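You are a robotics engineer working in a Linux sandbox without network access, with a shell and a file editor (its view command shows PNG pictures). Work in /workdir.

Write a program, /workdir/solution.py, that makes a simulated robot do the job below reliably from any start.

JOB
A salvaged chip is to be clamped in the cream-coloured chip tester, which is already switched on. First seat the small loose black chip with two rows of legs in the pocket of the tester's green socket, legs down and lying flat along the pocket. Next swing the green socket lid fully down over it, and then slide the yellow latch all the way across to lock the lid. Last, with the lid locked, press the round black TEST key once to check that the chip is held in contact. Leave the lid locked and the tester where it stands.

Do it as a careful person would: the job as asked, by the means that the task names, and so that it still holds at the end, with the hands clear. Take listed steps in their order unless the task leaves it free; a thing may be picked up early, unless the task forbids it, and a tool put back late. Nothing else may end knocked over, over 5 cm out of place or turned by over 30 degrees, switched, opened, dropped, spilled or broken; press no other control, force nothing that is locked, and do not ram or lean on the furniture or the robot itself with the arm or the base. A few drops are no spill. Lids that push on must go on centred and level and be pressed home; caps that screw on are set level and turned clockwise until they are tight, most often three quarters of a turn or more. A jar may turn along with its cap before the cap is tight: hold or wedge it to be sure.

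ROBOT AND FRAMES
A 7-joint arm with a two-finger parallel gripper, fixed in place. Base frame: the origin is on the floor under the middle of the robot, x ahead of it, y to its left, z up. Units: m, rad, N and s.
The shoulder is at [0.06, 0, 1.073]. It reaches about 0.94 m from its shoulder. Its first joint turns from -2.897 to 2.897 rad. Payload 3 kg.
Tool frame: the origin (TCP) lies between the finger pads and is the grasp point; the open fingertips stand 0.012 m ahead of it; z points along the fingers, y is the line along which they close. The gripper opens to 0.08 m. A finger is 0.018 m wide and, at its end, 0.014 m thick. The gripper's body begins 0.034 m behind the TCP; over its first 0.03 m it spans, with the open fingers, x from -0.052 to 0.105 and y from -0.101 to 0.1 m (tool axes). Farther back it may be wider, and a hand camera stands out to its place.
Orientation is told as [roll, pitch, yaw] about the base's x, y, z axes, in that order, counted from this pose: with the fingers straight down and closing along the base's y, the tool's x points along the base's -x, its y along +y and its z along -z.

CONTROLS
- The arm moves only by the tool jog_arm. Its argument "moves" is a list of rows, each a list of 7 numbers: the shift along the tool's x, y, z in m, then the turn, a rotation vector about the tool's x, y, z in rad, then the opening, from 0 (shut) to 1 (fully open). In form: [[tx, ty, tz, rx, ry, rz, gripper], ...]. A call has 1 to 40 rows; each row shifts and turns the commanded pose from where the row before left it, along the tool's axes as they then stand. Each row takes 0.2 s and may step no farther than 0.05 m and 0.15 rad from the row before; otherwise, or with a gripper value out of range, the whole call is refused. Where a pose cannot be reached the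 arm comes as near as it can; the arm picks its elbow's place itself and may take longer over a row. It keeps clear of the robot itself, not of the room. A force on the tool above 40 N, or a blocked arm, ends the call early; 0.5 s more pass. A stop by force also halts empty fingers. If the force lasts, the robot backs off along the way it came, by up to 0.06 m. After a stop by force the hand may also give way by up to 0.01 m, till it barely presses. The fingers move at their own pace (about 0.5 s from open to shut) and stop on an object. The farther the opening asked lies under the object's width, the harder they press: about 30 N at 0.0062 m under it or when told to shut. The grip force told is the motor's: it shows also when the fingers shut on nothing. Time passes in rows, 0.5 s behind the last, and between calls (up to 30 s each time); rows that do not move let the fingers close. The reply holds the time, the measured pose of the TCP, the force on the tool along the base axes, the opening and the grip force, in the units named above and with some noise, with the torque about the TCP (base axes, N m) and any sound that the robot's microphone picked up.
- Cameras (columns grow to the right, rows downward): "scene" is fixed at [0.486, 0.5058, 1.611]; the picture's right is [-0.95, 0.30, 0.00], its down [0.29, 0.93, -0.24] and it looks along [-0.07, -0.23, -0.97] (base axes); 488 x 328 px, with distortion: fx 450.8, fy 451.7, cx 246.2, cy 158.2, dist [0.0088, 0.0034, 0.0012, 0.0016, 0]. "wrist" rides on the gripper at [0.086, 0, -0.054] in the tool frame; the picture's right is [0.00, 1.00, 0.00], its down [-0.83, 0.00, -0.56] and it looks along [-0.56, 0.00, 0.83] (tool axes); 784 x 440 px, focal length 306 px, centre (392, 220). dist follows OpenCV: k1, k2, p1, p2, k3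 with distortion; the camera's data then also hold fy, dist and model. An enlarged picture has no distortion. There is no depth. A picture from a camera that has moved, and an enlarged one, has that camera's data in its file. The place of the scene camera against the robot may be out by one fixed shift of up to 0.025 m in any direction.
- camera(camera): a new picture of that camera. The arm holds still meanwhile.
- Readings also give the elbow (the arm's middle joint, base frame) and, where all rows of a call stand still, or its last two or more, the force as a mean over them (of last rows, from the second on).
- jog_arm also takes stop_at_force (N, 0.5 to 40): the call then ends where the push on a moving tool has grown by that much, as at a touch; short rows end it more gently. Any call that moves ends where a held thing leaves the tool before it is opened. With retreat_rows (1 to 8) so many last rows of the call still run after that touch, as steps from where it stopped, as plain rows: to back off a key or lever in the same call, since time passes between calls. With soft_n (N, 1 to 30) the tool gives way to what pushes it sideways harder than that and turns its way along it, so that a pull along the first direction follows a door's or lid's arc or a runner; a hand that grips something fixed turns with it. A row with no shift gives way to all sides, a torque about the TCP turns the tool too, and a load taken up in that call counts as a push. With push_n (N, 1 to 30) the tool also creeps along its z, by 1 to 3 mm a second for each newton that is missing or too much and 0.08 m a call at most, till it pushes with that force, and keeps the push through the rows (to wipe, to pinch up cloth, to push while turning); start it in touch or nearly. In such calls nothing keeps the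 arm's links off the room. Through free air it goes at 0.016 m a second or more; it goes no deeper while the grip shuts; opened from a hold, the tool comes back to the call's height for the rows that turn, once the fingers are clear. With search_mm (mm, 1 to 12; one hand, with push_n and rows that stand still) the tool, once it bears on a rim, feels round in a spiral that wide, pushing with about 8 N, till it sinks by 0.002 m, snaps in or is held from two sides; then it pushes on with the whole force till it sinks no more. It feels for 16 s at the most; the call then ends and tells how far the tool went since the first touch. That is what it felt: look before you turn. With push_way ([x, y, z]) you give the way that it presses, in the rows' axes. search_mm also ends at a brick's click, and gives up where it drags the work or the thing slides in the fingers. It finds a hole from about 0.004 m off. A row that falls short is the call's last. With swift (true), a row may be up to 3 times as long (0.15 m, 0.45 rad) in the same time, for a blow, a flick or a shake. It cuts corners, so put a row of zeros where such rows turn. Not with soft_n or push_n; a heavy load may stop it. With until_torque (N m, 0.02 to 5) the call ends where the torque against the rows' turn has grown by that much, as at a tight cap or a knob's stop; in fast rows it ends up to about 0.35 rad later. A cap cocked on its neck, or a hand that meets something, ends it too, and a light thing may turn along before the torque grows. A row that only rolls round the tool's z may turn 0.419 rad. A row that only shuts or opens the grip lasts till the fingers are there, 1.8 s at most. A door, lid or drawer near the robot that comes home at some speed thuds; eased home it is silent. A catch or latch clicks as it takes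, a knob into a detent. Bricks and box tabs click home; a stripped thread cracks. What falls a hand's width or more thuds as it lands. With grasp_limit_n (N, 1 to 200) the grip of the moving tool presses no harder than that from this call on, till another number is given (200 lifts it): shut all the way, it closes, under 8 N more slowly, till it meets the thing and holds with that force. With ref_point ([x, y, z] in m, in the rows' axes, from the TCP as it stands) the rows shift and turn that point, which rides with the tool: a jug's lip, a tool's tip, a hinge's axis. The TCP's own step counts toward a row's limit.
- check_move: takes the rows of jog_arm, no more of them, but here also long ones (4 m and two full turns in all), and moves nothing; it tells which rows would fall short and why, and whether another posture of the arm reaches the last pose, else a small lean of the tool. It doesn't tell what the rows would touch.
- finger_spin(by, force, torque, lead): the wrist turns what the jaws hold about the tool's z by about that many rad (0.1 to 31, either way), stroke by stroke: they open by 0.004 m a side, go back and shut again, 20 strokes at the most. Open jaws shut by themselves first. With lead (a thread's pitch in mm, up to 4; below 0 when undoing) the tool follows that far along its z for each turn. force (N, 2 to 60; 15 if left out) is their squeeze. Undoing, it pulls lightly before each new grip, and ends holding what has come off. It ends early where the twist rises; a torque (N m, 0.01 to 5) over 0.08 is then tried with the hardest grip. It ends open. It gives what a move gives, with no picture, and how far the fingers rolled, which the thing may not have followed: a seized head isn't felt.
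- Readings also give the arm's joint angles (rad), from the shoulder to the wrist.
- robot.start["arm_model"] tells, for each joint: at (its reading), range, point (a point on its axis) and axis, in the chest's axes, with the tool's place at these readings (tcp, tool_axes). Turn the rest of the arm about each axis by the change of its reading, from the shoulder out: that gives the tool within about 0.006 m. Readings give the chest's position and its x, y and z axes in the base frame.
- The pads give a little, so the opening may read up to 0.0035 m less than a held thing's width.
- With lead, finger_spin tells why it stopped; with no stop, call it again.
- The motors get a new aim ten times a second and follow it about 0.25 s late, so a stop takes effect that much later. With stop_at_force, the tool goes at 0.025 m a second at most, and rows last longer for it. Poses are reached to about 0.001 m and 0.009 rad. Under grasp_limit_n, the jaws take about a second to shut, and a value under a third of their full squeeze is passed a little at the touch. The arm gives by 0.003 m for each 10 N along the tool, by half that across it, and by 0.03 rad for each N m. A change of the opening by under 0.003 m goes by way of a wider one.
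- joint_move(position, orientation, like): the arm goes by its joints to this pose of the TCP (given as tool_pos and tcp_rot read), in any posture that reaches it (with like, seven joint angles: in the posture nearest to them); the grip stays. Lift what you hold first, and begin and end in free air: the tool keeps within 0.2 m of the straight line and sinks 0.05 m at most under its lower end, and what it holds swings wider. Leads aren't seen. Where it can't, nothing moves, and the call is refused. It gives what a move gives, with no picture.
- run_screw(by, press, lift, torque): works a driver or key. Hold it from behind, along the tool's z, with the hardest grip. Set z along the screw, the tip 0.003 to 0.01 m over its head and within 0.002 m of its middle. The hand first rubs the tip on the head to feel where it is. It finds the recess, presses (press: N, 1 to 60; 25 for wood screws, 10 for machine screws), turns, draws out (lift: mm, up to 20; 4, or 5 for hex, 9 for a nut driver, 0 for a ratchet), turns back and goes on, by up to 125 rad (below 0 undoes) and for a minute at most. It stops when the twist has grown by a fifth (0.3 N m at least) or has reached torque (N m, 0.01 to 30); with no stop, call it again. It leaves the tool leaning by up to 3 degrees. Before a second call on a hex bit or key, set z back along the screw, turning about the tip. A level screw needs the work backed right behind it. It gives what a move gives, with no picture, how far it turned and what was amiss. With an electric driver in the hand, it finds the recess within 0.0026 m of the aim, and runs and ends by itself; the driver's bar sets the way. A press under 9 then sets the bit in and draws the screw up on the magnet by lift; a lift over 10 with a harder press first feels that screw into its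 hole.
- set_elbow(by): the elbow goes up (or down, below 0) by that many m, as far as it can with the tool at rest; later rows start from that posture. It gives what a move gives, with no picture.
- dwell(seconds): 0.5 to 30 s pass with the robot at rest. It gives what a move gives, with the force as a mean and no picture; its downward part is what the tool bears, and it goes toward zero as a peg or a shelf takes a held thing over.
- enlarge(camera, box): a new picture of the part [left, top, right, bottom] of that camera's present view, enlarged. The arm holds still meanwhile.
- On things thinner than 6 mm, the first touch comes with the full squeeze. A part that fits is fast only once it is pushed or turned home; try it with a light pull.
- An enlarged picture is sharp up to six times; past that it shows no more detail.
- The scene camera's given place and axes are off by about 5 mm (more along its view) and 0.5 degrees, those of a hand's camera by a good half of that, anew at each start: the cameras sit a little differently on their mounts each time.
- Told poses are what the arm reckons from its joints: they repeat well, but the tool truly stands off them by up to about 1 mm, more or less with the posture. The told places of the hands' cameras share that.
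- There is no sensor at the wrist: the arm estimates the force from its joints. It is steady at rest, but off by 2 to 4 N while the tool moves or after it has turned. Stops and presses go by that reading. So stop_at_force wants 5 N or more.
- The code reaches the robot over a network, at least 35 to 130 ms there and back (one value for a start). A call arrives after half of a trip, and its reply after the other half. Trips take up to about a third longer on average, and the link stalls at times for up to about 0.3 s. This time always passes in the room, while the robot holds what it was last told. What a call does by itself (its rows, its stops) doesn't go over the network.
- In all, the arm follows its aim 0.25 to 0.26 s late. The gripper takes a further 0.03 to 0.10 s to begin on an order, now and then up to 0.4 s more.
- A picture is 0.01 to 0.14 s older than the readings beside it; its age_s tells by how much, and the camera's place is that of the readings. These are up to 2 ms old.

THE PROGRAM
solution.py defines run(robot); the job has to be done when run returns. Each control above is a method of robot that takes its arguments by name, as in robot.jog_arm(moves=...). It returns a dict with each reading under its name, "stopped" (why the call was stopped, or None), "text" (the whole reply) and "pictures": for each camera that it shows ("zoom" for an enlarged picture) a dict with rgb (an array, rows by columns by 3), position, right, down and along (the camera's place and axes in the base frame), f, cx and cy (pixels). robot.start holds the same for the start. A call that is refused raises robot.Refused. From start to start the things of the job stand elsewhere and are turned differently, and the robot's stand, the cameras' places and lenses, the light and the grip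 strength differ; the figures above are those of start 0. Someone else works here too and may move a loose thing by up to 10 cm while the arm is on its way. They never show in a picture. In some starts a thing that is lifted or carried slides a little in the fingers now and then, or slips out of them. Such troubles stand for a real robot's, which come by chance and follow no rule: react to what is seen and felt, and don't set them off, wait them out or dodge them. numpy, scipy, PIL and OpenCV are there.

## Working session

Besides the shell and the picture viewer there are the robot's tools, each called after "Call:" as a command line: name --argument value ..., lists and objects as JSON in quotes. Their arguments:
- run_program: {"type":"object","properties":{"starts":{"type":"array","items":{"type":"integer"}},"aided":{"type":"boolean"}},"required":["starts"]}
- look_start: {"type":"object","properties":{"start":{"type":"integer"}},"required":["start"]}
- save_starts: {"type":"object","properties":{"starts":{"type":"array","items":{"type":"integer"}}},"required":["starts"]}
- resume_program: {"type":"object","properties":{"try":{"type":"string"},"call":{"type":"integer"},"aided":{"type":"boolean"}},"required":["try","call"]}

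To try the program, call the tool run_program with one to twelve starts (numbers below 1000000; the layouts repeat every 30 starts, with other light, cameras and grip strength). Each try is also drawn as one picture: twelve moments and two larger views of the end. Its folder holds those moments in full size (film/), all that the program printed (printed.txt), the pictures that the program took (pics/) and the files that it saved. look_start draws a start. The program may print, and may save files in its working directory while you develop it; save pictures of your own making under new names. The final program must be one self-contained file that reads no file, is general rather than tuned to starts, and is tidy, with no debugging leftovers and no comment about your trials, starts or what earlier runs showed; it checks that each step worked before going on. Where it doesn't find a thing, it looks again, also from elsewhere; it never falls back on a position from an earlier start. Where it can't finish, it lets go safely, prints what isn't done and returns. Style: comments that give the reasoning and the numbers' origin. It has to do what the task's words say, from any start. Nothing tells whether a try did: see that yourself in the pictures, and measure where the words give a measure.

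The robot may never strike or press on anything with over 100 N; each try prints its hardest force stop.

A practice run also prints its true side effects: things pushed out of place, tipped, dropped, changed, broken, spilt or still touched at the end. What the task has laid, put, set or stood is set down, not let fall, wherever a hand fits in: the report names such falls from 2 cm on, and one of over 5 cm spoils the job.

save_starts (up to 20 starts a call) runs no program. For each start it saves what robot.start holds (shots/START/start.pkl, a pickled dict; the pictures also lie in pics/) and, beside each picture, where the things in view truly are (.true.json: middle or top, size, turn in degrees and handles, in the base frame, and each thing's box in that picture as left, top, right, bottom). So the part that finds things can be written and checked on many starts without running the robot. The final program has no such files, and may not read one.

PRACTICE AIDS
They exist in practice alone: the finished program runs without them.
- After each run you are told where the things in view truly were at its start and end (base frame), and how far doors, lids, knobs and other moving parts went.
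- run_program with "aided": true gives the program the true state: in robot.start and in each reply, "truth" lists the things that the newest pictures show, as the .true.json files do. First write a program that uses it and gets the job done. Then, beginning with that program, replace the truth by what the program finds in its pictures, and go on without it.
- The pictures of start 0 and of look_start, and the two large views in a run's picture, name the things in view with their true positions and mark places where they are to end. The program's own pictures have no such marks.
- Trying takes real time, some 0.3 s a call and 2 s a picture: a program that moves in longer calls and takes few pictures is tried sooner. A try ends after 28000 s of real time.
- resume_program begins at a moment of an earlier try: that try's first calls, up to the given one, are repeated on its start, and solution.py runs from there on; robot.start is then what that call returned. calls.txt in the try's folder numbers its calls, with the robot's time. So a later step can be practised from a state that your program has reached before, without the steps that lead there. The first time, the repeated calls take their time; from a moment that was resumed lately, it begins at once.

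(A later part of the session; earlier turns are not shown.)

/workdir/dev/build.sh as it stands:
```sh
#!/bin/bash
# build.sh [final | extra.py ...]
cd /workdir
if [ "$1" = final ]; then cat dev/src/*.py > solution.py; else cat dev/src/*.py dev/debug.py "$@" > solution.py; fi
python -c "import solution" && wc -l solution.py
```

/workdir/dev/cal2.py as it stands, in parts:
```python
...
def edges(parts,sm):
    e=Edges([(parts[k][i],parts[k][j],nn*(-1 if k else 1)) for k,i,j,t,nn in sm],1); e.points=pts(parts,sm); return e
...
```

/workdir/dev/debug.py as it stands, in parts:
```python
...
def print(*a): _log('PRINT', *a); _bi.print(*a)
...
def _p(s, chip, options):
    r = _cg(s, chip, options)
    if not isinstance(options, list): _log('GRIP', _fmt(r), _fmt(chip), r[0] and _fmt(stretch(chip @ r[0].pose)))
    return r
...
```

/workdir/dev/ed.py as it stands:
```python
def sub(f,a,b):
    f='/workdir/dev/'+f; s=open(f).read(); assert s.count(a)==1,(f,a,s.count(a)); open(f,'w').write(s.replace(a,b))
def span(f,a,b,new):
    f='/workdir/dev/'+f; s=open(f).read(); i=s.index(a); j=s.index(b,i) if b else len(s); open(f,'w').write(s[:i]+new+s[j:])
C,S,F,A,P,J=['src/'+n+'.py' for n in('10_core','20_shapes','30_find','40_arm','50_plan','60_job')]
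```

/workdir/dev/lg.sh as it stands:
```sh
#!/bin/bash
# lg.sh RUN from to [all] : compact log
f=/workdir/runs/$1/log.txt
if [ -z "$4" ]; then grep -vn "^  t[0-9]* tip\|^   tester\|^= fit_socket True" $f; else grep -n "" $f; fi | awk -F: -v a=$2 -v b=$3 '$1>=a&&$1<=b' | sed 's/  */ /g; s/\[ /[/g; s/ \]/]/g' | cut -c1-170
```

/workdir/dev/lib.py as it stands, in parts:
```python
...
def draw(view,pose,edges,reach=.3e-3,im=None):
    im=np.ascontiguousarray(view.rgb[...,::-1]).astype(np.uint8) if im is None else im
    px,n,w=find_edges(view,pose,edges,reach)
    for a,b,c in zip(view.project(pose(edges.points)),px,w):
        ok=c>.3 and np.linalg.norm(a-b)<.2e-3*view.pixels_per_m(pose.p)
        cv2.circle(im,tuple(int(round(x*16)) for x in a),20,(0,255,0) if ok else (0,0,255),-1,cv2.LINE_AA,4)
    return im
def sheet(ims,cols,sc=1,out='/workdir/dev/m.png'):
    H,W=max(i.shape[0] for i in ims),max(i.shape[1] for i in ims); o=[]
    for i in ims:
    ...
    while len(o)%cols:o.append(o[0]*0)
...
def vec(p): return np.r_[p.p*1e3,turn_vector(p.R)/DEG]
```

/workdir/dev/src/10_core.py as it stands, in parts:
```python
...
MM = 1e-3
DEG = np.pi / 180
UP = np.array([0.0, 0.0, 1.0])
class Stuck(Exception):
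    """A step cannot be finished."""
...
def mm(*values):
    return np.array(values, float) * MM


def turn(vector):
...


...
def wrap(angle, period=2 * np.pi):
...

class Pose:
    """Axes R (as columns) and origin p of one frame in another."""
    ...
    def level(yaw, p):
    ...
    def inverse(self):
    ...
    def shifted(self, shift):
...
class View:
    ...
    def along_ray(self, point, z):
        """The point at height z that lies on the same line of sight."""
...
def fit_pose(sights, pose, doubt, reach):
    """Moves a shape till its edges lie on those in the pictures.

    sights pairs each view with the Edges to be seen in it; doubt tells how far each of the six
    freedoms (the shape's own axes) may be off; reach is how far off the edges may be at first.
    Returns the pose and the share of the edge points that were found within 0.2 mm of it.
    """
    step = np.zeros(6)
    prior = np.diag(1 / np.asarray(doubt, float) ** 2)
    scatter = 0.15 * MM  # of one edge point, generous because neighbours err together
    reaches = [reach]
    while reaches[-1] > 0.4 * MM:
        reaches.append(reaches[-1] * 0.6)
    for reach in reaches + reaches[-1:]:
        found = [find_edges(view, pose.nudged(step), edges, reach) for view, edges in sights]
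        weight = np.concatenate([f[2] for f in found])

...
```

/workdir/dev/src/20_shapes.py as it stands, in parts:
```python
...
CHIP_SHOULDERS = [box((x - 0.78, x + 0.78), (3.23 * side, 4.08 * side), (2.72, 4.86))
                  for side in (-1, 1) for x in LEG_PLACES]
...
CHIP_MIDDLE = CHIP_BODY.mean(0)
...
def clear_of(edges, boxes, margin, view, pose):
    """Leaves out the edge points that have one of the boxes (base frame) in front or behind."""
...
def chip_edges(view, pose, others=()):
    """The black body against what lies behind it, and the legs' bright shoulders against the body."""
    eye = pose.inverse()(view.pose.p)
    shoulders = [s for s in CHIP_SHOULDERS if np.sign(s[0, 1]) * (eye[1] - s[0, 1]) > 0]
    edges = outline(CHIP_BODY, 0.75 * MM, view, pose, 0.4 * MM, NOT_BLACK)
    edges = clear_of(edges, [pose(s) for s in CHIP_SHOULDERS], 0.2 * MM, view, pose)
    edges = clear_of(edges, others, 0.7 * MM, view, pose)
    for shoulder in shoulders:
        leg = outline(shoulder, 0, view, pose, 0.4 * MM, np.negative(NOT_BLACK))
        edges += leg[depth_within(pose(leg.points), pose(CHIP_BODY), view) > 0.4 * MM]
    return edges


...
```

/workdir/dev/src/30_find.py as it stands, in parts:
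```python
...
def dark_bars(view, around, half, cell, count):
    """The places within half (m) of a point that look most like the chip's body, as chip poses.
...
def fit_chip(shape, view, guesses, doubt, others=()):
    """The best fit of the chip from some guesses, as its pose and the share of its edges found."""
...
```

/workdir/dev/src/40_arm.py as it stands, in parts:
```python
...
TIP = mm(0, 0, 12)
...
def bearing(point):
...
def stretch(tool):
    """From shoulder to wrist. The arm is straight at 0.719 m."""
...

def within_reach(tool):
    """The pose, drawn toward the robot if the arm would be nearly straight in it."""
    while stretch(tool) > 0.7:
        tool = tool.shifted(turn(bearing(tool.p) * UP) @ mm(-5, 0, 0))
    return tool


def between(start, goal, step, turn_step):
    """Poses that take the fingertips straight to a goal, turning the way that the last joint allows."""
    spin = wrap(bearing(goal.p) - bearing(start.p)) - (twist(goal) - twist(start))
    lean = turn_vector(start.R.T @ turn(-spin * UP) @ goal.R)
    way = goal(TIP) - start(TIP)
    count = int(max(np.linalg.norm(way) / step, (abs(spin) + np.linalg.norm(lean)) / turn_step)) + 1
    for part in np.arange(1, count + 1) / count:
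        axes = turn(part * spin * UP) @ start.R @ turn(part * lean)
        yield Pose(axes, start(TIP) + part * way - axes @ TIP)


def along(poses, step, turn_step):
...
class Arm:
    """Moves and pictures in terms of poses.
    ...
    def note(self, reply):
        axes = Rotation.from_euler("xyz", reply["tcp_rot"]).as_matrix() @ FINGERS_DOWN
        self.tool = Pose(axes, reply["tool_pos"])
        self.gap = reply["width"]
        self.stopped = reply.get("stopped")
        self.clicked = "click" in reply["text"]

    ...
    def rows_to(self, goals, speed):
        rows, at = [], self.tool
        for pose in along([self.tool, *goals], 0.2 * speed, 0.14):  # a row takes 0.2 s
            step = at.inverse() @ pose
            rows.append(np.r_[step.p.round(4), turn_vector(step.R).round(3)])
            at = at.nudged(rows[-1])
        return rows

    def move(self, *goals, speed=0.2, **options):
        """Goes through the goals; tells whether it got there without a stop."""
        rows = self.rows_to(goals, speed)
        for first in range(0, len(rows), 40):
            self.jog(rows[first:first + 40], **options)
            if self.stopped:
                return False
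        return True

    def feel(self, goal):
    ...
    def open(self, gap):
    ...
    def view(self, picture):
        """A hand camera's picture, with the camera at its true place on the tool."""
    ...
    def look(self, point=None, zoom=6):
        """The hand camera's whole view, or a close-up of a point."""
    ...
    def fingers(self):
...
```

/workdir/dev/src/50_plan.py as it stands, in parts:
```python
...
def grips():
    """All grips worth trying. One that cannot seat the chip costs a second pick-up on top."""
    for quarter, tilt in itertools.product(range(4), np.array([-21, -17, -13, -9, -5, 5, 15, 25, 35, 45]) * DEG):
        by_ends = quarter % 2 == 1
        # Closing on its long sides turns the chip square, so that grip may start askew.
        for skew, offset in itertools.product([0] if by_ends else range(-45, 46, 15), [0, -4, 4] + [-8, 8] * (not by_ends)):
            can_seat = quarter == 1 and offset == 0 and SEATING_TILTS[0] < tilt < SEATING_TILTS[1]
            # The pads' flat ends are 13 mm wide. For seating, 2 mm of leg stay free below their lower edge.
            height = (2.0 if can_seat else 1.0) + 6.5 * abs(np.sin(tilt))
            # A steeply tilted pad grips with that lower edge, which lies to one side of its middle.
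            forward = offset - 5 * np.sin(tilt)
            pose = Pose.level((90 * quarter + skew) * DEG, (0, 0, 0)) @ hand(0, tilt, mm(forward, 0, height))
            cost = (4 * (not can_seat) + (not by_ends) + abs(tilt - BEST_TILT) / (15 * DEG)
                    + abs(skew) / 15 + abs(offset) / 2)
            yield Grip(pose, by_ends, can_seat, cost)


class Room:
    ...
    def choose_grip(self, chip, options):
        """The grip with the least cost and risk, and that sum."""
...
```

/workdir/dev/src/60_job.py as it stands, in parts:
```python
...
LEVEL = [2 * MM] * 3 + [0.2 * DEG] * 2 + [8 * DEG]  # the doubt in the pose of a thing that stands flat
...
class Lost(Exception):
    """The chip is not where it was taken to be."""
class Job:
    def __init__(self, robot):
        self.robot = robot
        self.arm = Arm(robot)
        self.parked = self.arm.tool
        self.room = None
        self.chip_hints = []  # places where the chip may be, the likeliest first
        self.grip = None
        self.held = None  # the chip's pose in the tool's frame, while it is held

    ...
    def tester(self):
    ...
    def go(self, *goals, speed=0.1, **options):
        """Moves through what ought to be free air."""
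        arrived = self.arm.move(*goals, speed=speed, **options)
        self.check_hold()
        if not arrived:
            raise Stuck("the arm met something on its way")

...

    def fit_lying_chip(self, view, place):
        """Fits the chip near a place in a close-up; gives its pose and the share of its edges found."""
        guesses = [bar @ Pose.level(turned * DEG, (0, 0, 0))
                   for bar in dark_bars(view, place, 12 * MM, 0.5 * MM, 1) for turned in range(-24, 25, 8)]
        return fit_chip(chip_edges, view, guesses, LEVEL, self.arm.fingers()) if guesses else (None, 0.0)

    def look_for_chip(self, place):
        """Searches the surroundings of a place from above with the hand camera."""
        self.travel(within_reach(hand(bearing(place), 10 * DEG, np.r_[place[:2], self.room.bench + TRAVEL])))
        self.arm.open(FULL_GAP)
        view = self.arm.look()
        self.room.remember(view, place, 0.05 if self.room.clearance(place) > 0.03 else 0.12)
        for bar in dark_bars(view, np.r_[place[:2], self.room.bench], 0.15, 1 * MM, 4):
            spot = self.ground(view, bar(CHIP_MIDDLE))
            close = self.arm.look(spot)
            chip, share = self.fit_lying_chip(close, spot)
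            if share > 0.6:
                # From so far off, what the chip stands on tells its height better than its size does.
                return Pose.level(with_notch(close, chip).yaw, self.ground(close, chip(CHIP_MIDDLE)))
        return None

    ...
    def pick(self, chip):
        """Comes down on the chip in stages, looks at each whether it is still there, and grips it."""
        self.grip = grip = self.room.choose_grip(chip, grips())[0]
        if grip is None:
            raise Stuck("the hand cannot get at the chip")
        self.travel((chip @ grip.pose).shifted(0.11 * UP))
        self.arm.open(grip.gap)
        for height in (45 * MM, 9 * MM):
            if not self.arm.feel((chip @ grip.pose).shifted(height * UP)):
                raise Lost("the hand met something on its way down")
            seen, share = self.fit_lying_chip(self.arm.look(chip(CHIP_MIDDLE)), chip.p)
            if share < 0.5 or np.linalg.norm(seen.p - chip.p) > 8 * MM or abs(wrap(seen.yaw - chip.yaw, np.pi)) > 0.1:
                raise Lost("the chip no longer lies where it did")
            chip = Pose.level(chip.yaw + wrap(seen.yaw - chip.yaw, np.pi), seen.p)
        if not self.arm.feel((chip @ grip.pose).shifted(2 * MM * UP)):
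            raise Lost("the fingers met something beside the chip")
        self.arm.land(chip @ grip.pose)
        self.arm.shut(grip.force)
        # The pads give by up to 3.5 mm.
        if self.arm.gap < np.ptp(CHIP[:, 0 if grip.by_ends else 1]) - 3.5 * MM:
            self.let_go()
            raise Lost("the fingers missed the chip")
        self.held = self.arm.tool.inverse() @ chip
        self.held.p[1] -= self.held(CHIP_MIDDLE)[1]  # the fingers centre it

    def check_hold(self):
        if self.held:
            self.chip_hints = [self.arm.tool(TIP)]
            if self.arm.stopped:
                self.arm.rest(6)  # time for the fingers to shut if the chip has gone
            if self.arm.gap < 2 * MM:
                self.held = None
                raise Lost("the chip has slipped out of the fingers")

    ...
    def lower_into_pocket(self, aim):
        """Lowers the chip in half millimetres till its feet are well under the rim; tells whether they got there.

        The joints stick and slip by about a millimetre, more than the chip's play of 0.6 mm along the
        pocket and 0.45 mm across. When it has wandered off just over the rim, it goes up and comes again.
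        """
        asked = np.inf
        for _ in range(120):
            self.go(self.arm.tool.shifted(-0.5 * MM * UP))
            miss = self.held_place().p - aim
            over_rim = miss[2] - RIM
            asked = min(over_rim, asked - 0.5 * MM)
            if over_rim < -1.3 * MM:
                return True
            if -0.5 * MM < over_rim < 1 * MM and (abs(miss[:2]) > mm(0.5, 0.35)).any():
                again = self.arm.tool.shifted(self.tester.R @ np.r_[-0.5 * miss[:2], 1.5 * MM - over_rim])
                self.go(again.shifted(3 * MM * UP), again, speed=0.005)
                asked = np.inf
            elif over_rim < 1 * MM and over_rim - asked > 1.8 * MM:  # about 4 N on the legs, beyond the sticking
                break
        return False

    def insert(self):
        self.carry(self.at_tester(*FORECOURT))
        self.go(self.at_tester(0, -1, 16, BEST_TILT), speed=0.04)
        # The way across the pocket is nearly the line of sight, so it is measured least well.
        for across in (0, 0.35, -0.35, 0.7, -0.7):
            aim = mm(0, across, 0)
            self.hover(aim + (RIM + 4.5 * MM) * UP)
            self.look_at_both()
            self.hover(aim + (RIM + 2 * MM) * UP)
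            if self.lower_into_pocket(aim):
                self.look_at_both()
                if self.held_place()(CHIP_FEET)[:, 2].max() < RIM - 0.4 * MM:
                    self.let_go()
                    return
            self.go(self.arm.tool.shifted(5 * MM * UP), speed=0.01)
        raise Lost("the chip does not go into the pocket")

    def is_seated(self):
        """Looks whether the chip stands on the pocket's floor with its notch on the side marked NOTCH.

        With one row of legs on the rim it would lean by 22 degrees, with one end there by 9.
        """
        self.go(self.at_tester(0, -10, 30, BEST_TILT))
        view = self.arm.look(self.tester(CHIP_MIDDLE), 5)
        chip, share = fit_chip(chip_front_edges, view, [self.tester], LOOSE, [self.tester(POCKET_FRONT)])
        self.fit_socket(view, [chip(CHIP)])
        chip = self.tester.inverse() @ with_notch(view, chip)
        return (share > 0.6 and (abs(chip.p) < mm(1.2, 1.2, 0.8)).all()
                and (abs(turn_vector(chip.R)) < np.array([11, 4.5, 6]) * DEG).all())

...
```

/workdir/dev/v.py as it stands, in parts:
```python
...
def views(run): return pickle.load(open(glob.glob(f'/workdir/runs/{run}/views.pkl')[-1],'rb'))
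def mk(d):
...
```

```bash
cd /workdir && python - <<'E'
exec(open('dev/ed.py').read())
sub(S,'edges = clear_of(edges, [pose(s) for s in CHIP_SHOULDERS], 0.2 * MM, view, pose)\n    edges = clear_of(edges, others','edges = clear_of(edges, [pose(s) for s in shoulders], 0.2 * MM, view, pose)\n    edges = clear_of(edges, others')
sub(S,'''    shoulders = [s for s in CHIP_SHOULDERS if np.sign(s[0, 1]) * (eye[1] - s[0, 1]) > 0]
''','''    # A row of legs covers some of the body only when the camera is well over on its side.
    shoulders = [s for s in CHIP_SHOULDERS if np.sign(s[0, 1]) * (eye[1] - s[0, 1]) > 0.1 * eye[2]]
''')
sub(C,'''    step = np.zeros(6)
    prior''','''    if any(len(edges.points) < 30 for _, edges in sights):  # too little shows to tell anything by
        return pose, 0.0
    step = np.zeros(6)
    prior''')
span(A,'def within_reach','def between','''def within_reach(tool, limit=0.7):
    """The pose, drawn toward the robot if the arm would be stretched beyond the limit."""
    while stretch(tool) > limit:
        tool = tool.shifted(turn(bearing(tool.p) * UP) @ mm(-2, 0, 0))
    return tool


''')
sub(A,'''    for part in np.arange(1, count + 1) / count:''','''    limit = max(0.71, stretch(start), stretch(goal)) + 0.1 * MM
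    for part in np.arange(1, count + 1) / count:''')
sub(A,'yield Pose(axes, start(TIP) + part * way - axes @ TIP)','yield within_reach(Pose(axes, start(TIP) + part * way - axes @ TIP), limit)')
sub(A,'''        rows, at = [], self.tool
        for pose in along([self.tool, *goals], 0.2 * speed, 0.14):  # a row takes 0.2 s
''','''        rows, at = [], self.tool
        poses = along([at, *goals], 0.2 * speed, 0.14)  # a row takes 0.2 s
        for pose in along([at, *poses], 0.045, 0.145):  # and may step 0.05 m and 0.15 rad
''')
sub(A,'''            if self.stopped:
                return False
        return True
''','''            if self.stopped or self.fell_short:
                return False
        return True
''')
sub(A,'''        self.clicked =''','''        self.fell_short = "out of reach" in reply["text"]
        self.clicked =''')
sub(J,'raise Stuck("the arm met something on its way")','raise Stuck("the arm cannot go on its way")')
sub(J,'''        for bar in dark_bars(view, np.r_[place[:2], self.room.bench], 0.15, 1 * MM, 4):
''','''        middle = view.along_ray(place, self.room.bench)
        for bar in dark_bars(view, middle, 0.03, 1 * MM, 2) + dark_bars(view, middle, 0.15, 1 * MM, 7):
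''')
sub(J,'''            self.chip_hints = [self.arm.tool(TIP)]
''','''            self.chip_hints = [np.r_[self.arm.tool(TIP)[:2], self.room.bench]]
''')
sub(J,'''        self.grip = None
''','''        self.grips = list(grips())
        self.grip = None
''')
sub(J,'''choose_grip(chip, grips())[0]
        if grip is None:
            raise Stuck("the hand cannot get at the chip")
''','''choose_grip(chip, self.grips)[0]
        if grip is None:
            raise Stuck("the hand cannot get at the chip")
        grip.cost += 1  # should it come to another try, other grips get their turn
''')
sub('debug.py','if not isinstance(options, list)','if len(options) > 9')
E
cat > dev/t15.py <<'E'
__name__='x';exec(open('/workdir/dev/v.py').read())
ims=[]
for r,i,c in(('014_start10',4,(-217.35,80.53)),('014_start10',7,(-217.35,80.53)),('014_start5',4,(-29.6,102.2)),('014_start5',5,(-29.6,102.2)),('014_start14',5,(-208.6,119.6)),('014_start3',4,(-86.5,-84.9))):
    v=mk(views(r)[i]);P=v.tester(mm(*c,-34));j=Job.__new__(Job);j.arm=Arm.__new__(Arm);j.arm.fingers=lambda:v.fingers
    p,s=j.fit_lying_chip(v,P);print(r,i,vec(v.tester.inverse()@p),s);ims.append(draw(v,p,chip_edges(v,p,v.fingers)))
sheet(ims,3,.55)
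E
python dev/t15.py; n=$(grep -n "> insert" runs/014_start5/log.txt | head -1 | cut -d: -f1); dev/lg.sh 014_start5 $((n-18)) $((n+55)) a | grep -v "VIEW\|fit_socket\|tester" | sed 's/tilt \([-0-9.]*\) w/\1 w/'
```

```text
014_start10 4 [-212.77   77.25  -34.2     0.02   -0.    142.64] 0.6935483870967742
014_start10 7 [-213.29   77.53  -34.39    0.01   -0.    142.6 ] 0.717741935483871
014_start5 4 [-29.48 101.55 -34.55   0.11  -0.13 111.75] 1.0
014_start5 5 [-30.22 103.05 -34.46   0.04   0.08 111.75] 0.8629032258064516
014_start14 5 [-209.09  119.95  -34.21   -0.01    0.    160.94] 1.0
014_start3 4 [ -85.84  -85.45  -33.69    0.07   -0.05 -107.02] 0.9703703703703703
294:= fit_chip ([-20.42 106.27 -35.64 -0. 0.01 146.95], 1)
295:= look_for_chip [-20.21 105.86 -34. 0. 0. -33.05]
296:> pick
297:GRIP (Grip ends=True seat=True tilt=-5 tip=[0. 0.44 2.57] cost=0.3, 1.54) [-20.21 105.86 -34. 0. 0. -33.05] 0.6545
298: t367 tip [-19.9 106.2 145.8] -5.0 w 79.6 F [5.4 1.5 -2.1] 
299: t369 tip [-20.2 107. 78.4] -5.0 w 79.6 F [5.4 1.3 -0.8] 
300: t374 tip [-19.9 107. 78.8] -5.0 w 26.9 F [6.7 2.2 -1.1] 
301: t377 tip [-19.7 106.1 13.7] -5.0 w 26.9 F [-0.3 -1.1 0.1] 
302: t378 tip [-19.6 106. 13.6] -5.0 w 26.9 F [-0.3 -1.2 0.2] 
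304:= fit_chip ([-19.84 105.69 -33.94 0.05 -0.01 147.19], 1)
305: t380 tip [-20. 106.3 -22.4] -5.1 w 26.9 F [-0.9 -0.1 -1.5] 
306: t381 tip [-19.8 106.3 -22.4] -5.1 w 26.9 F [-0.3 -0.1 -1.2] 
308:= fit_chip ([-19.66 105.87 -34.01 0.08 -0.01 147.12], 1)
309: t383 tip [-19.3 106. -29.5] -5.0 w 26.9 F [-1.1 -0.1 -1.1] 
310: t384 tip [-19.1 106.1 -31.7] -5.0 w 26.9 F [-0.4 0.3 -0.6] 
311: t387 tip [-19.2 106.1 -31.6] -5.0 w 18.7 F [-0.4 0.3 -0.7] 
312:> insert
313:> carry
314: t388 tip [-18.8 106.4 15.5] -5.0 w 18.7 F [-0.5 0.9 1.1] chip [-19.03 106.02 13.09 0. 0. -32.93]
315: t389 tip [-19. 106.5 15.7] -5.0 w 18.7 F [-0.6 0. 0.9] chip [-19.23 106.12 13.29 0. 0. -32.88]
316: t390 tip [-19.4 106.2 16.9] 0.1 w 18.7 F [-1.1 0.4 -0.6] chip [-19.7 105.71 14.49 -5.16 -0.18 -33.16]
317: t392 tip [80.1 84.4 15.8] 0.2 w 18.7 F [-1.3 -0.1 0.7] chip [79.79 83.82 13.39 -5.27 -0.07 -29.27]
318: t394 tip [80.7 -34.6 15.9] -0.3 w 18.7 F [-0.8 0.4 0.7] chip [80.6 -35.24 13.48 -4.75 -0.35 -12.08]
319: t395 tip [14.4 -35.8 15.3] -0.4 w 18.7 F [-1.2 1.3 -1.5] chip [14.34 -36.37 12.88 -4.64 0.33 -0.16]
320: t396 tip [15.8 -36.2 16.5] 0.3 w 18.7 F [0.6 -0.2 0.2] chip [15.8 -36.84 14.09 -5.33 0.1 -0.16]
321: t397 tip [-0.9 -0.8 15.7] -9.0 w 18.7 F [-1.6 -0.8 0.7] chip [-0.87 -1. 13.27 3.95 -0.33 0.19]
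322: t399 tip [0.2 0.4 10.7] -5.1 w 18.7 F [-1.9 0.2 1.] chip [0.2 0.02 8.29 0.06 -0.17 -0.4]
323: t400 tip [0.2 0.5 10.] -5.1 w 18.7 F [-1.4 0.2 0.] chip [0.2 0.12 7.59 0.06 -0.17 -0.4]
325:= fit_chip ([0.26 -0.05 7.84 -0.21 -0.19 -0.32], 1)
328:= look_at_both None
329: t401 tip [0.3 -0.1 6.8] -5.2 w 18.7 F [-1.6 1. 0.9] chip [0.4 -0.71 4.57 -0.12 0.19 0.37]
330:> lower_into_pocket
331: t402 tip [0.1 0.2 7.1] -5.3 w 18.7 F [-1.5 1.2 1.] chip [0.2 -0.4 4.87 -0.07 0.19 0.37]
332: t402 tip [0.2 0.1 6.] -5.3 w 18.7 F [-2.4 0.8 0.2] chip [0.3 -0.5 3.77 -0.07 0.19 0.37]
333: t405 tip [-0.2 0.9 7.1] -5.3 w 18.7 F [-2.5 0.6 -0.1] chip [-0.11 0.3 4.87 -0.07 0.19 0.37]
334: t405 tip [0. 0.7 6.1] -5.3 w 18.7 F [-1.4 -0.3 -0.3] chip [0.09 0.1 3.87 -0.07 0.19 0.37]
335: t406 tip [-0.1 0.7 6.3] -5.3 w 18.7 F [-1.2 0. -0.1] chip [-0.01 0.1 4.07 -0.07 0.19 0.37]
336: t407 tip [0. 0.8 5.4] -5.3 w 18.7 F [-1.5 0.4 1.4] chip [0.09 0.2 3.17 -0.07 0.19 0.37]
337: t408 tip [0.1 0.9 5.5] -5.3 w 18.7 F [-1.1 0.3 0.3] chip [0.19 0.3 3.27 -0.07 0.19 0.37]
338: t408 tip [0. 1. 5.4] -5.3 w 18.7 F [-1.2 0.6 2.2] chip [0.09 0.4 3.17 -0.07 0.19 0.37]
339: t411 tip [0.3 0.4 5.5] -5.3 w 18.7 F [-1. 0.6 0.] chip [0.4 -0.2 3.27 -0.07 0.19 0.37]
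340: t412 tip [0.3 0.5 5.7] -5.3 w 18.7 F [-0.6 0.2 -0.8] chip [0.4 -0.1 3.47 -0.07 0.19 0.37]
341: t412 tip [-0.8 0.9 5.4] -5.3 w 18.7 F [-0.5 0.2 0.6] chip [-0.71 0.3 3.17 -0.07 0.19 0.37]
342: t415 tip [0.5 1. 6.1] -5.3 w 18.7 F [-1.1 0.3 0.1] chip [0.59 0.4 3.87 -0.07 0.19 0.37]
343: t416 tip [0.6 1.2 5.6] -5.3 w 18.7 F [-1.1 0.6 0.9] chip [0.69 0.6 3.37 -0.07 0.19 0.37]
344: t418 tip [-0.4 0.5 6.3] -5.3 w 18.7 F [-2.5 0.4 -0.1] chip [-0.3 -0.1 4.07 -0.07 0.19 0.37]
345: t419 tip [-0.4 0.6 6.6] -5.3 w 18.7 F [-2.8 0.3 -0.3] chip [-0.3 0. 4.37 -0.07 0.19 0.37]
346: t420 tip [-0.3 0.6 5.4] -5.3 w 18.7 F [-1.9 -1.3 -0.7] chip [-0.2 0. 3.17 -0.07 0.19 0.37]
347: t420 tip [-0.3 0.6 5.5] -5.3 w 18.7 F [-1.8 -1.8 -0.4] chip [-0.2 0. 3.27 -0.07 0.19 0.37]
348: t421 tip [-0.3 0.7 5.3] -5.3 w 18.7 F [-1.8 -1.5 1.3] chip [-0.21 0.1 3.07 -0.07 0.19 0.37]
349: t422 tip [-0.3 0.7 5.3] -5.3 w 18.7 F [-1.8 -1.4 2.5] chip [-0.21 0.1 3.07 -0.07 0.19 0.37]
350: t423 tip [-0.4 0.7 5.3] -5.3 w 18.7 F [-1.7 -1.6 2.3] chip [-0.31 0.1 3.07 -0.07 0.19 0.37]
351:= lower_into_pocket False
352: t424 tip [0.1 0.8 8.7] -5.3 w 18.7 F [-1.5 -1.5 0.] chip [0.19 0.2 6.47 -0.07 0.19 0.37]
353: t425 tip [0. 0.8 9.8] -5.3 w 18.7 F [-1.9 -0.5 0.9] chip [0.1 0.22 7.57 -0.01 0.19 -0.08]
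354: t426 tip [0. 0.8 9.7] -5.3 w 18.7 F [-2. -0.4 0.8] chip [0.1 0.22 7.47 -0.01 0.19 -0.08]
356:= fit_chip ([0.08 0.23 7.47 0. 0.23 -0.12], 1)
359:= look_at_both None
360: t427 tip [-0. 1.2 7.4] -5.1 w 18.7 F [-0.9 0.8 0.9] chip [0.06 0.68 5.19 -0.19 -0.25 -0.17]
361:> lower_into_pocket
362: t428 tip [-0.7 1.5 6.5] -5.1 w 18.7 F [-2.4 -0.8 0.4] chip [-0.64 0.98 4.29 -0.19 -0.25 -0.17]
363: t428 tip [-0.7 1.6 6.7] -5.1 w 18.7 F [-1.5 -1.5 0.5] chip [-0.64 1.08 4.49 -0.19 -0.25 -0.17]
364: t429 tip [-0.8 1.4 5.6] -5.1 w 18.7 F [-1.3 -0.9 -0.1] chip [-0.74 0.88 3.39 -0.19 -0.25 -0.17]
365: t432 tip [-0. 1.3 6.8] -5.1 w 18.7 F [-0.8 -0.9 0.6] chip [0.06 0.78 4.59 -0.19 -0.25 -0.17]
366: t432 tip [0.1 1.3 7.] -5.1 w 18.7 F [-0.8 -1.2 0.8] chip [0.16 0.78 4.79 -0.19 -0.25 -0.17]
367: t433 tip [-0.1 1.3 5.9] -5.1 w 18.7 F [-1.4 -1.4 -0.3] chip [-0.04 0.78 3.69 -0.19 -0.25 -0.17]
```

```bash
cd /workdir && cat > dev/ins.py <<'E'
import sys,glob,re,numpy as np
np.set_printoptions(precision=2,suppress=True,linewidth=200)
num=lambda s:np.array(re.findall(r'-?\d+\.?\d*',s),float)
for pat in sys.argv[1:]:
  for f in sorted(glob.glob(f'/workdir/runs/{pat}*/log.txt')):
    L=open(f).read().splitlines();out=[];cur=None
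    for i,l in enumerate(L):
        if l.startswith('> lower'):cur=[]
        elif l.startswith('= lower'):
            c=np.array(cur);ins=c[c[:,2]<2.4]
            out.append((f'IN x{ins[:,0].min():.2f}..{ins[:,0].max():.2f} y{ins[:,1].min():.2f}..{ins[:,1].max():.2f}' if 'True' in l else 'blk %.2f %.2f %.2f'%tuple(c[-1,:3]))+f' n{len(c)}');cur=None
        elif cur is not None and ' chip [' in l:cur.append(num(l.split(' chip ')[1]))
        elif l.startswith('= is_seated'):
            s=[x for x in L[i-5:i] if x.startswith('= fit_chip')][-1];out.append(l[12:]+str(num(s)).replace('  ',' '))
    print(f.split('/')[-2][4:],' | '.join(out))
E
python dev/ins.py 014; grep -n "VIEW" runs/014_start5/log.txt | sed -n '33,52p' | tr '\n' ' '
```

```text
start1 IN x-0.06..-0.06 y-0.29..-0.29 n6 | True[-0.77 0.12 -0.02 -0.21 0.64 0.83 0.94]
start10 
start14 IN x-0.02..-0.02 y0.06..0.06 n15 | True[ 0.48 0.3  0.32 -0.12 -0.64 -0.19 0.97]
start2 IN x-0.15..0.06 y-0.10..-0.10 n7 | True[-0.21 -0.14 0.2 -0.52 -0.66 -0.8  0.87]
start25 
start3 IN x0.12..0.12 y0.18..0.18 n10 | True[ 0.1 -0.45 0.58 -0.66 -1.32 -1.92 0.94]
start5 blk -0.31 0.10 3.07 n20 | blk -0.14 0.61 3.30 n18 | blk 0.12 -0.48 2.13 n13 | blk 0.01 0.59 3.51 n6 | blk 0.03 -0.58 2.18 n11 | blk 0.22 0.33 3.03 n8 | blk 0.35 0.64 3.13 n7 | IN x-0.44..-0.33 y-0.49..-0.39 n8 | True[-0.77 -0.66 -0.13 -0.43 0.59 -0.06 0.94]
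start8 IN x0.11..0.21 y0.04..0.04 n6 | True[ 0.47 -0.05 -0.17 -0.12 0.35 0.58 0.94]
259:VIEW 32 261:VIEW 33 271:VIEW 34 275:VIEW 35 291:VIEW 36 293:VIEW 37 303:VIEW 38 307:VIEW 39 324:VIEW 40 355:VIEW 41 384:VIEW 42 408:VIEW 43 425:VIEW 44 466:VIEW 45 468:VIEW 46 478:VIEW 47 482:VIEW 48 497:VIEW 49 516:VIEW 50 534:VIEW 51 
```

```bash
cd /workdir && (dev/lg.sh 014_start5 395 404 a; dev/lg.sh 014_start5 435 443 a;  dev/lg.sh 014_start5 535 556 a) | grep -v "VIEW\|fit_socket\|tester" | sed 's/tilt \([-0-9.]*\) w/\1 w/'; for s in 1 2 3 8 14; do grep -B2 "= lower_into_pocket True" runs/014_start$s/log.txt | head -2 | sed 's/  */ /g'; done; python dev/v.py 014_start5 2 .8 40 52 
```

```text
395: t454 tip [-0.4 1.7 5.6] -5.1 w 18.7 F [-1.3 0.2 1.1] chip [-0.29 1.12 3.43 -0.18 -0.11 0.02]
396: t456 tip [-0.1 -0. 5.5] -5.1 w 18.7 F [-1.2 -0.3 0.3] chip [0.02 -0.58 3.33 -0.18 -0.11 0.02]
397: t457 tip [-0.1 0.1 5.7] -5.1 w 18.7 F [-1.3 -0.5 -0.1] chip [0.02 -0.48 3.53 -0.18 -0.11 0.02]
398: t458 tip [0. -0. 4.8] -5.1 w 18.7 F [-0.6 -0.2 0.4] chip [0.12 -0.58 2.63 -0.18 -0.11 0.02]
399: t459 tip [0. -0. 5.] -5.1 w 18.7 F [-1.1 0. -0.1] chip [0.12 -0.58 2.83 -0.18 -0.11 0.02]
400: t459 tip [0. 0.1 4.4] -5.1 w 18.3 F [-0.6 -0.1 0.5] chip [0.12 -0.48 2.23 -0.18 -0.11 0.02]
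401: t460 tip [0. 0.1 4.4] -5.1 w 18.7 F [-0.1 0.2 0.4] chip [0.12 -0.48 2.23 -0.18 -0.11 0.02]
402: t461 tip [0. 0.1 4.3] -5.1 w 18.3 F [-0.9 -0.4 2.] chip [0.12 -0.48 2.13 -0.18 -0.11 0.02]
403: t462 tip [0. 0.1 4.3] -5.1 w 18.3 F [-1.9 -1.2 4.3] chip [0.12 -0.48 2.13 -0.18 -0.11 0.02]
404:= lower_into_pocket False
435: t480 tip [-0.1 -0. 6.5] -5.7 w 18.7 F [-0.9 -0.5 0.8] chip [-0.07 -0.58 4.28 0.26 0.03 -0.03]
436: t480 tip [-0. 0.1 5.4] -5.7 w 18.7 F [-0.3 -0.5 1.4] chip [0.03 -0.48 3.18 0.26 0.03 -0.03]
437: t481 tip [-0. 0.1 5.5] -5.7 w 18.7 F [-0.2 -0.7 1.4] chip [0.03 -0.48 3.28 0.26 0.03 -0.03]
438: t482 tip [-0. -0.1 4.6] -5.7 w 18.7 F [-0.7 0.1 2.3] chip [0.03 -0.68 2.38 0.26 0.03 -0.03]
439: t483 tip [-0. -0.1 4.8] -5.7 w 18.7 F [-0.6 0.8 2.3] chip [0.03 -0.68 2.58 0.26 0.03 -0.03]
440: t484 tip [-0. -0. 4.4] -5.7 w 18.7 F [-0.9 0.8 3.6] chip [0.03 -0.58 2.18 0.26 0.03 -0.03]
441: t484 tip [-0. -0. 4.4] -5.7 w 18.7 F [-1.3 0.8 4.7] chip [0.03 -0.58 2.18 0.26 0.03 -0.03]
442: t485 tip [-0. -0. 4.4] -5.7 w 18.7 F [-1. 0.8 4.7] chip [0.03 -0.58 2.18 0.26 0.03 -0.03]
443:= lower_into_pocket False
535:= fit_chip ([0.64 0.21 6.96 -0.16 0.23 -0.08], 1)
538:= look_at_both None
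539: t559 tip [-0.4 0.3 7.9] -9.2 w 18.3 F [-0.3 -0.1 0.4] chip [-0.34 -0.59 4.85 0.15 -0.41 0.04]
540:> lower_into_pocket
541: t560 tip [-0.4 0.3 7.9] -9.2 w 18.3 F [-0.1 0.2 0.5] chip [-0.33 -0.59 4.85 0.15 -0.47 0.03]
542: t560 tip [-0.3 0.2 6.9] -9.2 w 18.3 F [-0.1 0. 1.] chip [-0.23 -0.69 3.85 0.15 -0.47 0.03]
543: t561 tip [-0.3 0.2 6.9] -9.2 w 18.3 F [-0.5 -0.1 1.] chip [-0.23 -0.69 3.85 0.15 -0.47 0.03]
544: t562 tip [-0.4 0.3 6.] -9.2 w 18.3 F [-0.9 -0.2 1.1] chip [-0.33 -0.59 2.95 0.15 -0.47 0.03]
545: t563 tip [-0.4 0.3 6.1] -9.2 w 18.3 F [-1.2 -0.1 1.2] chip [-0.33 -0.59 3.05 0.15 -0.47 0.03]
546: t564 tip [-0.4 0.4 5.2] -9.2 w 18.3 F [-0.8 0. 1.] chip [-0.33 -0.49 2.15 0.15 -0.47 0.03]
547: t564 tip [-0.4 0.4 5.2] -9.2 w 18.3 F [-0.2 -0.1 1.1] chip [-0.33 -0.49 2.15 0.15 -0.47 0.03]
548: t565 tip [-0.5 0.5 4.4] -9.2 w 18.3 F [-0.5 -0.3 2.2] chip [-0.44 -0.39 1.35 0.15 -0.41 0.04]
549:= lower_into_pocket True
550: t566 tip [-0.5 0.5 4.4] -9.2 w 18.3 F [-0.4 -0.3 2.4] chip [-0.44 -0.39 1.35 0.15 -0.41 0.04]
552:= fit_chip ([-0.44 -0.37 1.31 0.05 -0.36 -0.05], 0.9741)
555:= look_at_both None
556:> let_go
 t112 tip [0.2 0.8 5.6] tilt -9.1 w 18.6 F [ 0.1 -0.6 4.2] chip [ 0.14 -0.09 2.64 -0.03 0.09 -0.1 ]
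 t113 tip [-0. 0.6 4.6] tilt -9.1 w 18.6 F [ 0.2 -0.1 4. ] chip [-0.06 -0.29 1.64 -0.03 0.09 0.01]
 t164 tip [-0.1 1. 5.4] tilt -9.1 w 18.7 F [1.2 0.5 0.6] chip [-0.05 -0.1 1.92 -0.27 -0.21 0.3 ]
 t165 tip [-0.2 1. 4.8] tilt -9.1 w 18.7 F [ 0.8 -0.5 2.1] chip [-0.15 -0.1 1.32 -0.27 -0.21 0.3 ]
 t172 tip [0.1 0.8 5.1] tilt -5.3 w 18.6 F [-0.9 -0.7 -0.8] chip [ 0.12 0.08 2.41 -0.04 -0.05 -0.33]
 t172 tip [0.1 0.9 4.2] tilt -5.3 w 18.6 F [-1.4 -0.6 -0.3] chip [ 0.12 0.18 1.51 -0.04 -0.05 -0.33]
 t110 tip [0.1 0.5 7.6] tilt -9.9 w 18.6 F [-6.6 0.3 -2.8] chip [ 0.11 0.04 2.35 -0.31 0.02 -0.05]
 t110 tip [0.2 0.5 6.7] tilt -9.9 w 18.6 F [-6.7 0. -2.2] chip [ 0.21 0.04 1.45 -0.31 0.02 -0.05]
 t175 tip [0.1 0.4 5.7] tilt -9.6 w 18.4 F [ 5.1 -2.5 -1.1] chip [ 0.12 0.21 2.79 -0.09 0.11 0.21]
 t176 tip [-0. 0.3 4.6] tilt -9.6 w 18.4 F [ 4. -2.6 -0.4] chip [-0.02 0.06 1.69 -0.09 0.11 0.21]
```

View /workdir/dev/m.png

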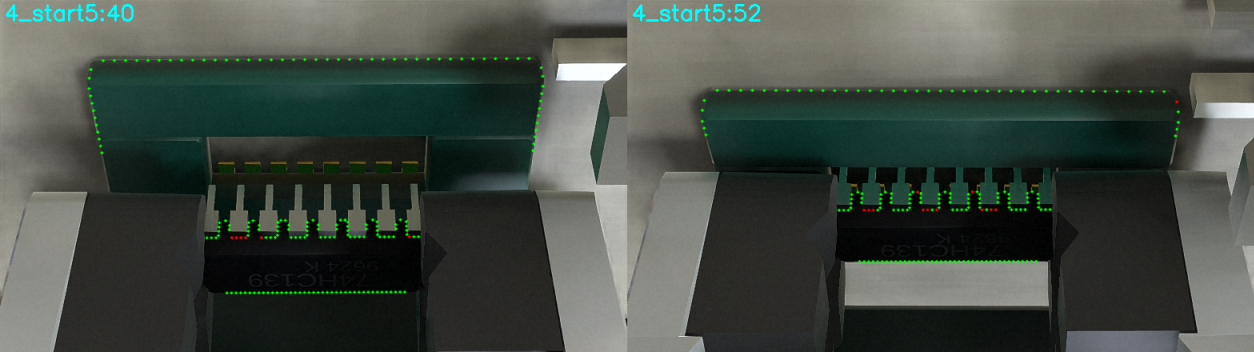

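```bash
cd /workdir && python - <<'E'
exec(open('dev/ed.py').read())
sub(P,'For seating, 2 mm of leg','For seating, 2.4 mm of leg')
sub(P,'(2.0 if can_seat else 1.0)','(2.4 if can_seat else 1.2)')
sub(J,'''  # about 4 N on the legs, beyond the sticking
                break
''','''  # it bears on something with about 4 N
                return over_rim < -0.6 * MM  # then it is the fingertips that have met the rim
''')
sub(J,'(0, 0.35, -0.35, 0.7, -0.7)','(0, -0.35, 0.35, -0.7, 0.7)')
sub(J,'mm(1.2, 1.2, 0.8)','mm(1.3, 1.8, 1.2)')
sub(J,'''    def fit_lying_chip(self, view, place):
        """Fits the chip near a place in a close-up; gives its pose and the share of its edges found."""
        guesses = [bar @ Pose.level(turned * DEG, (0, 0, 0))
                   for bar in dark_bars(view, place, 12 * MM, 0.5 * MM, 1) for turned in range(-24, 25, 8)]
''','''    def fit_lying_chip(self, view, place):
        """Fits the chip near a place in a close-up; gives its pose and the share of its edges found."""
        guesses = [bar @ Pose.level(turned * DEG, (0, 0, 0))
                   for bar in dark_bars(view, place, 12 * MM, 0.5 * MM, 1) for turned in range(-24, 25, 8)]
''')
sub(J,'''            seen, share = self.fit_lying_chip(self.arm.look(chip(CHIP_MIDDLE)), chip.p)
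            if share < 0.5 or np.linalg.norm(seen.p - chip.p) > 8 * MM or abs(wrap(seen.yaw - chip.yaw, np.pi)) > 0.1:
                raise Lost("the chip no longer lies where it did")
            chip = Pose.level(chip.yaw + wrap(seen.yaw - chip.yaw, np.pi), seen.p)
''','''            guesses = [chip.shifted(mm(x, y, 0)) for x, y in ((0, 0), (-1.5, 0), (1.5, 0), (0, -1.5), (0, 1.5))]
            chip, share = fit_chip(chip_edges, self.arm.look(chip(CHIP_MIDDLE)), guesses, LEVEL, self.arm.fingers())
            if share < 0.55:
                raise Lost("the chip no longer lies where it did")
''')
sub(J,'"the hand met something on its way down"','"the hand did not get down to the chip"')
E
dev/build.sh
```

```text
1330 solution.py
```

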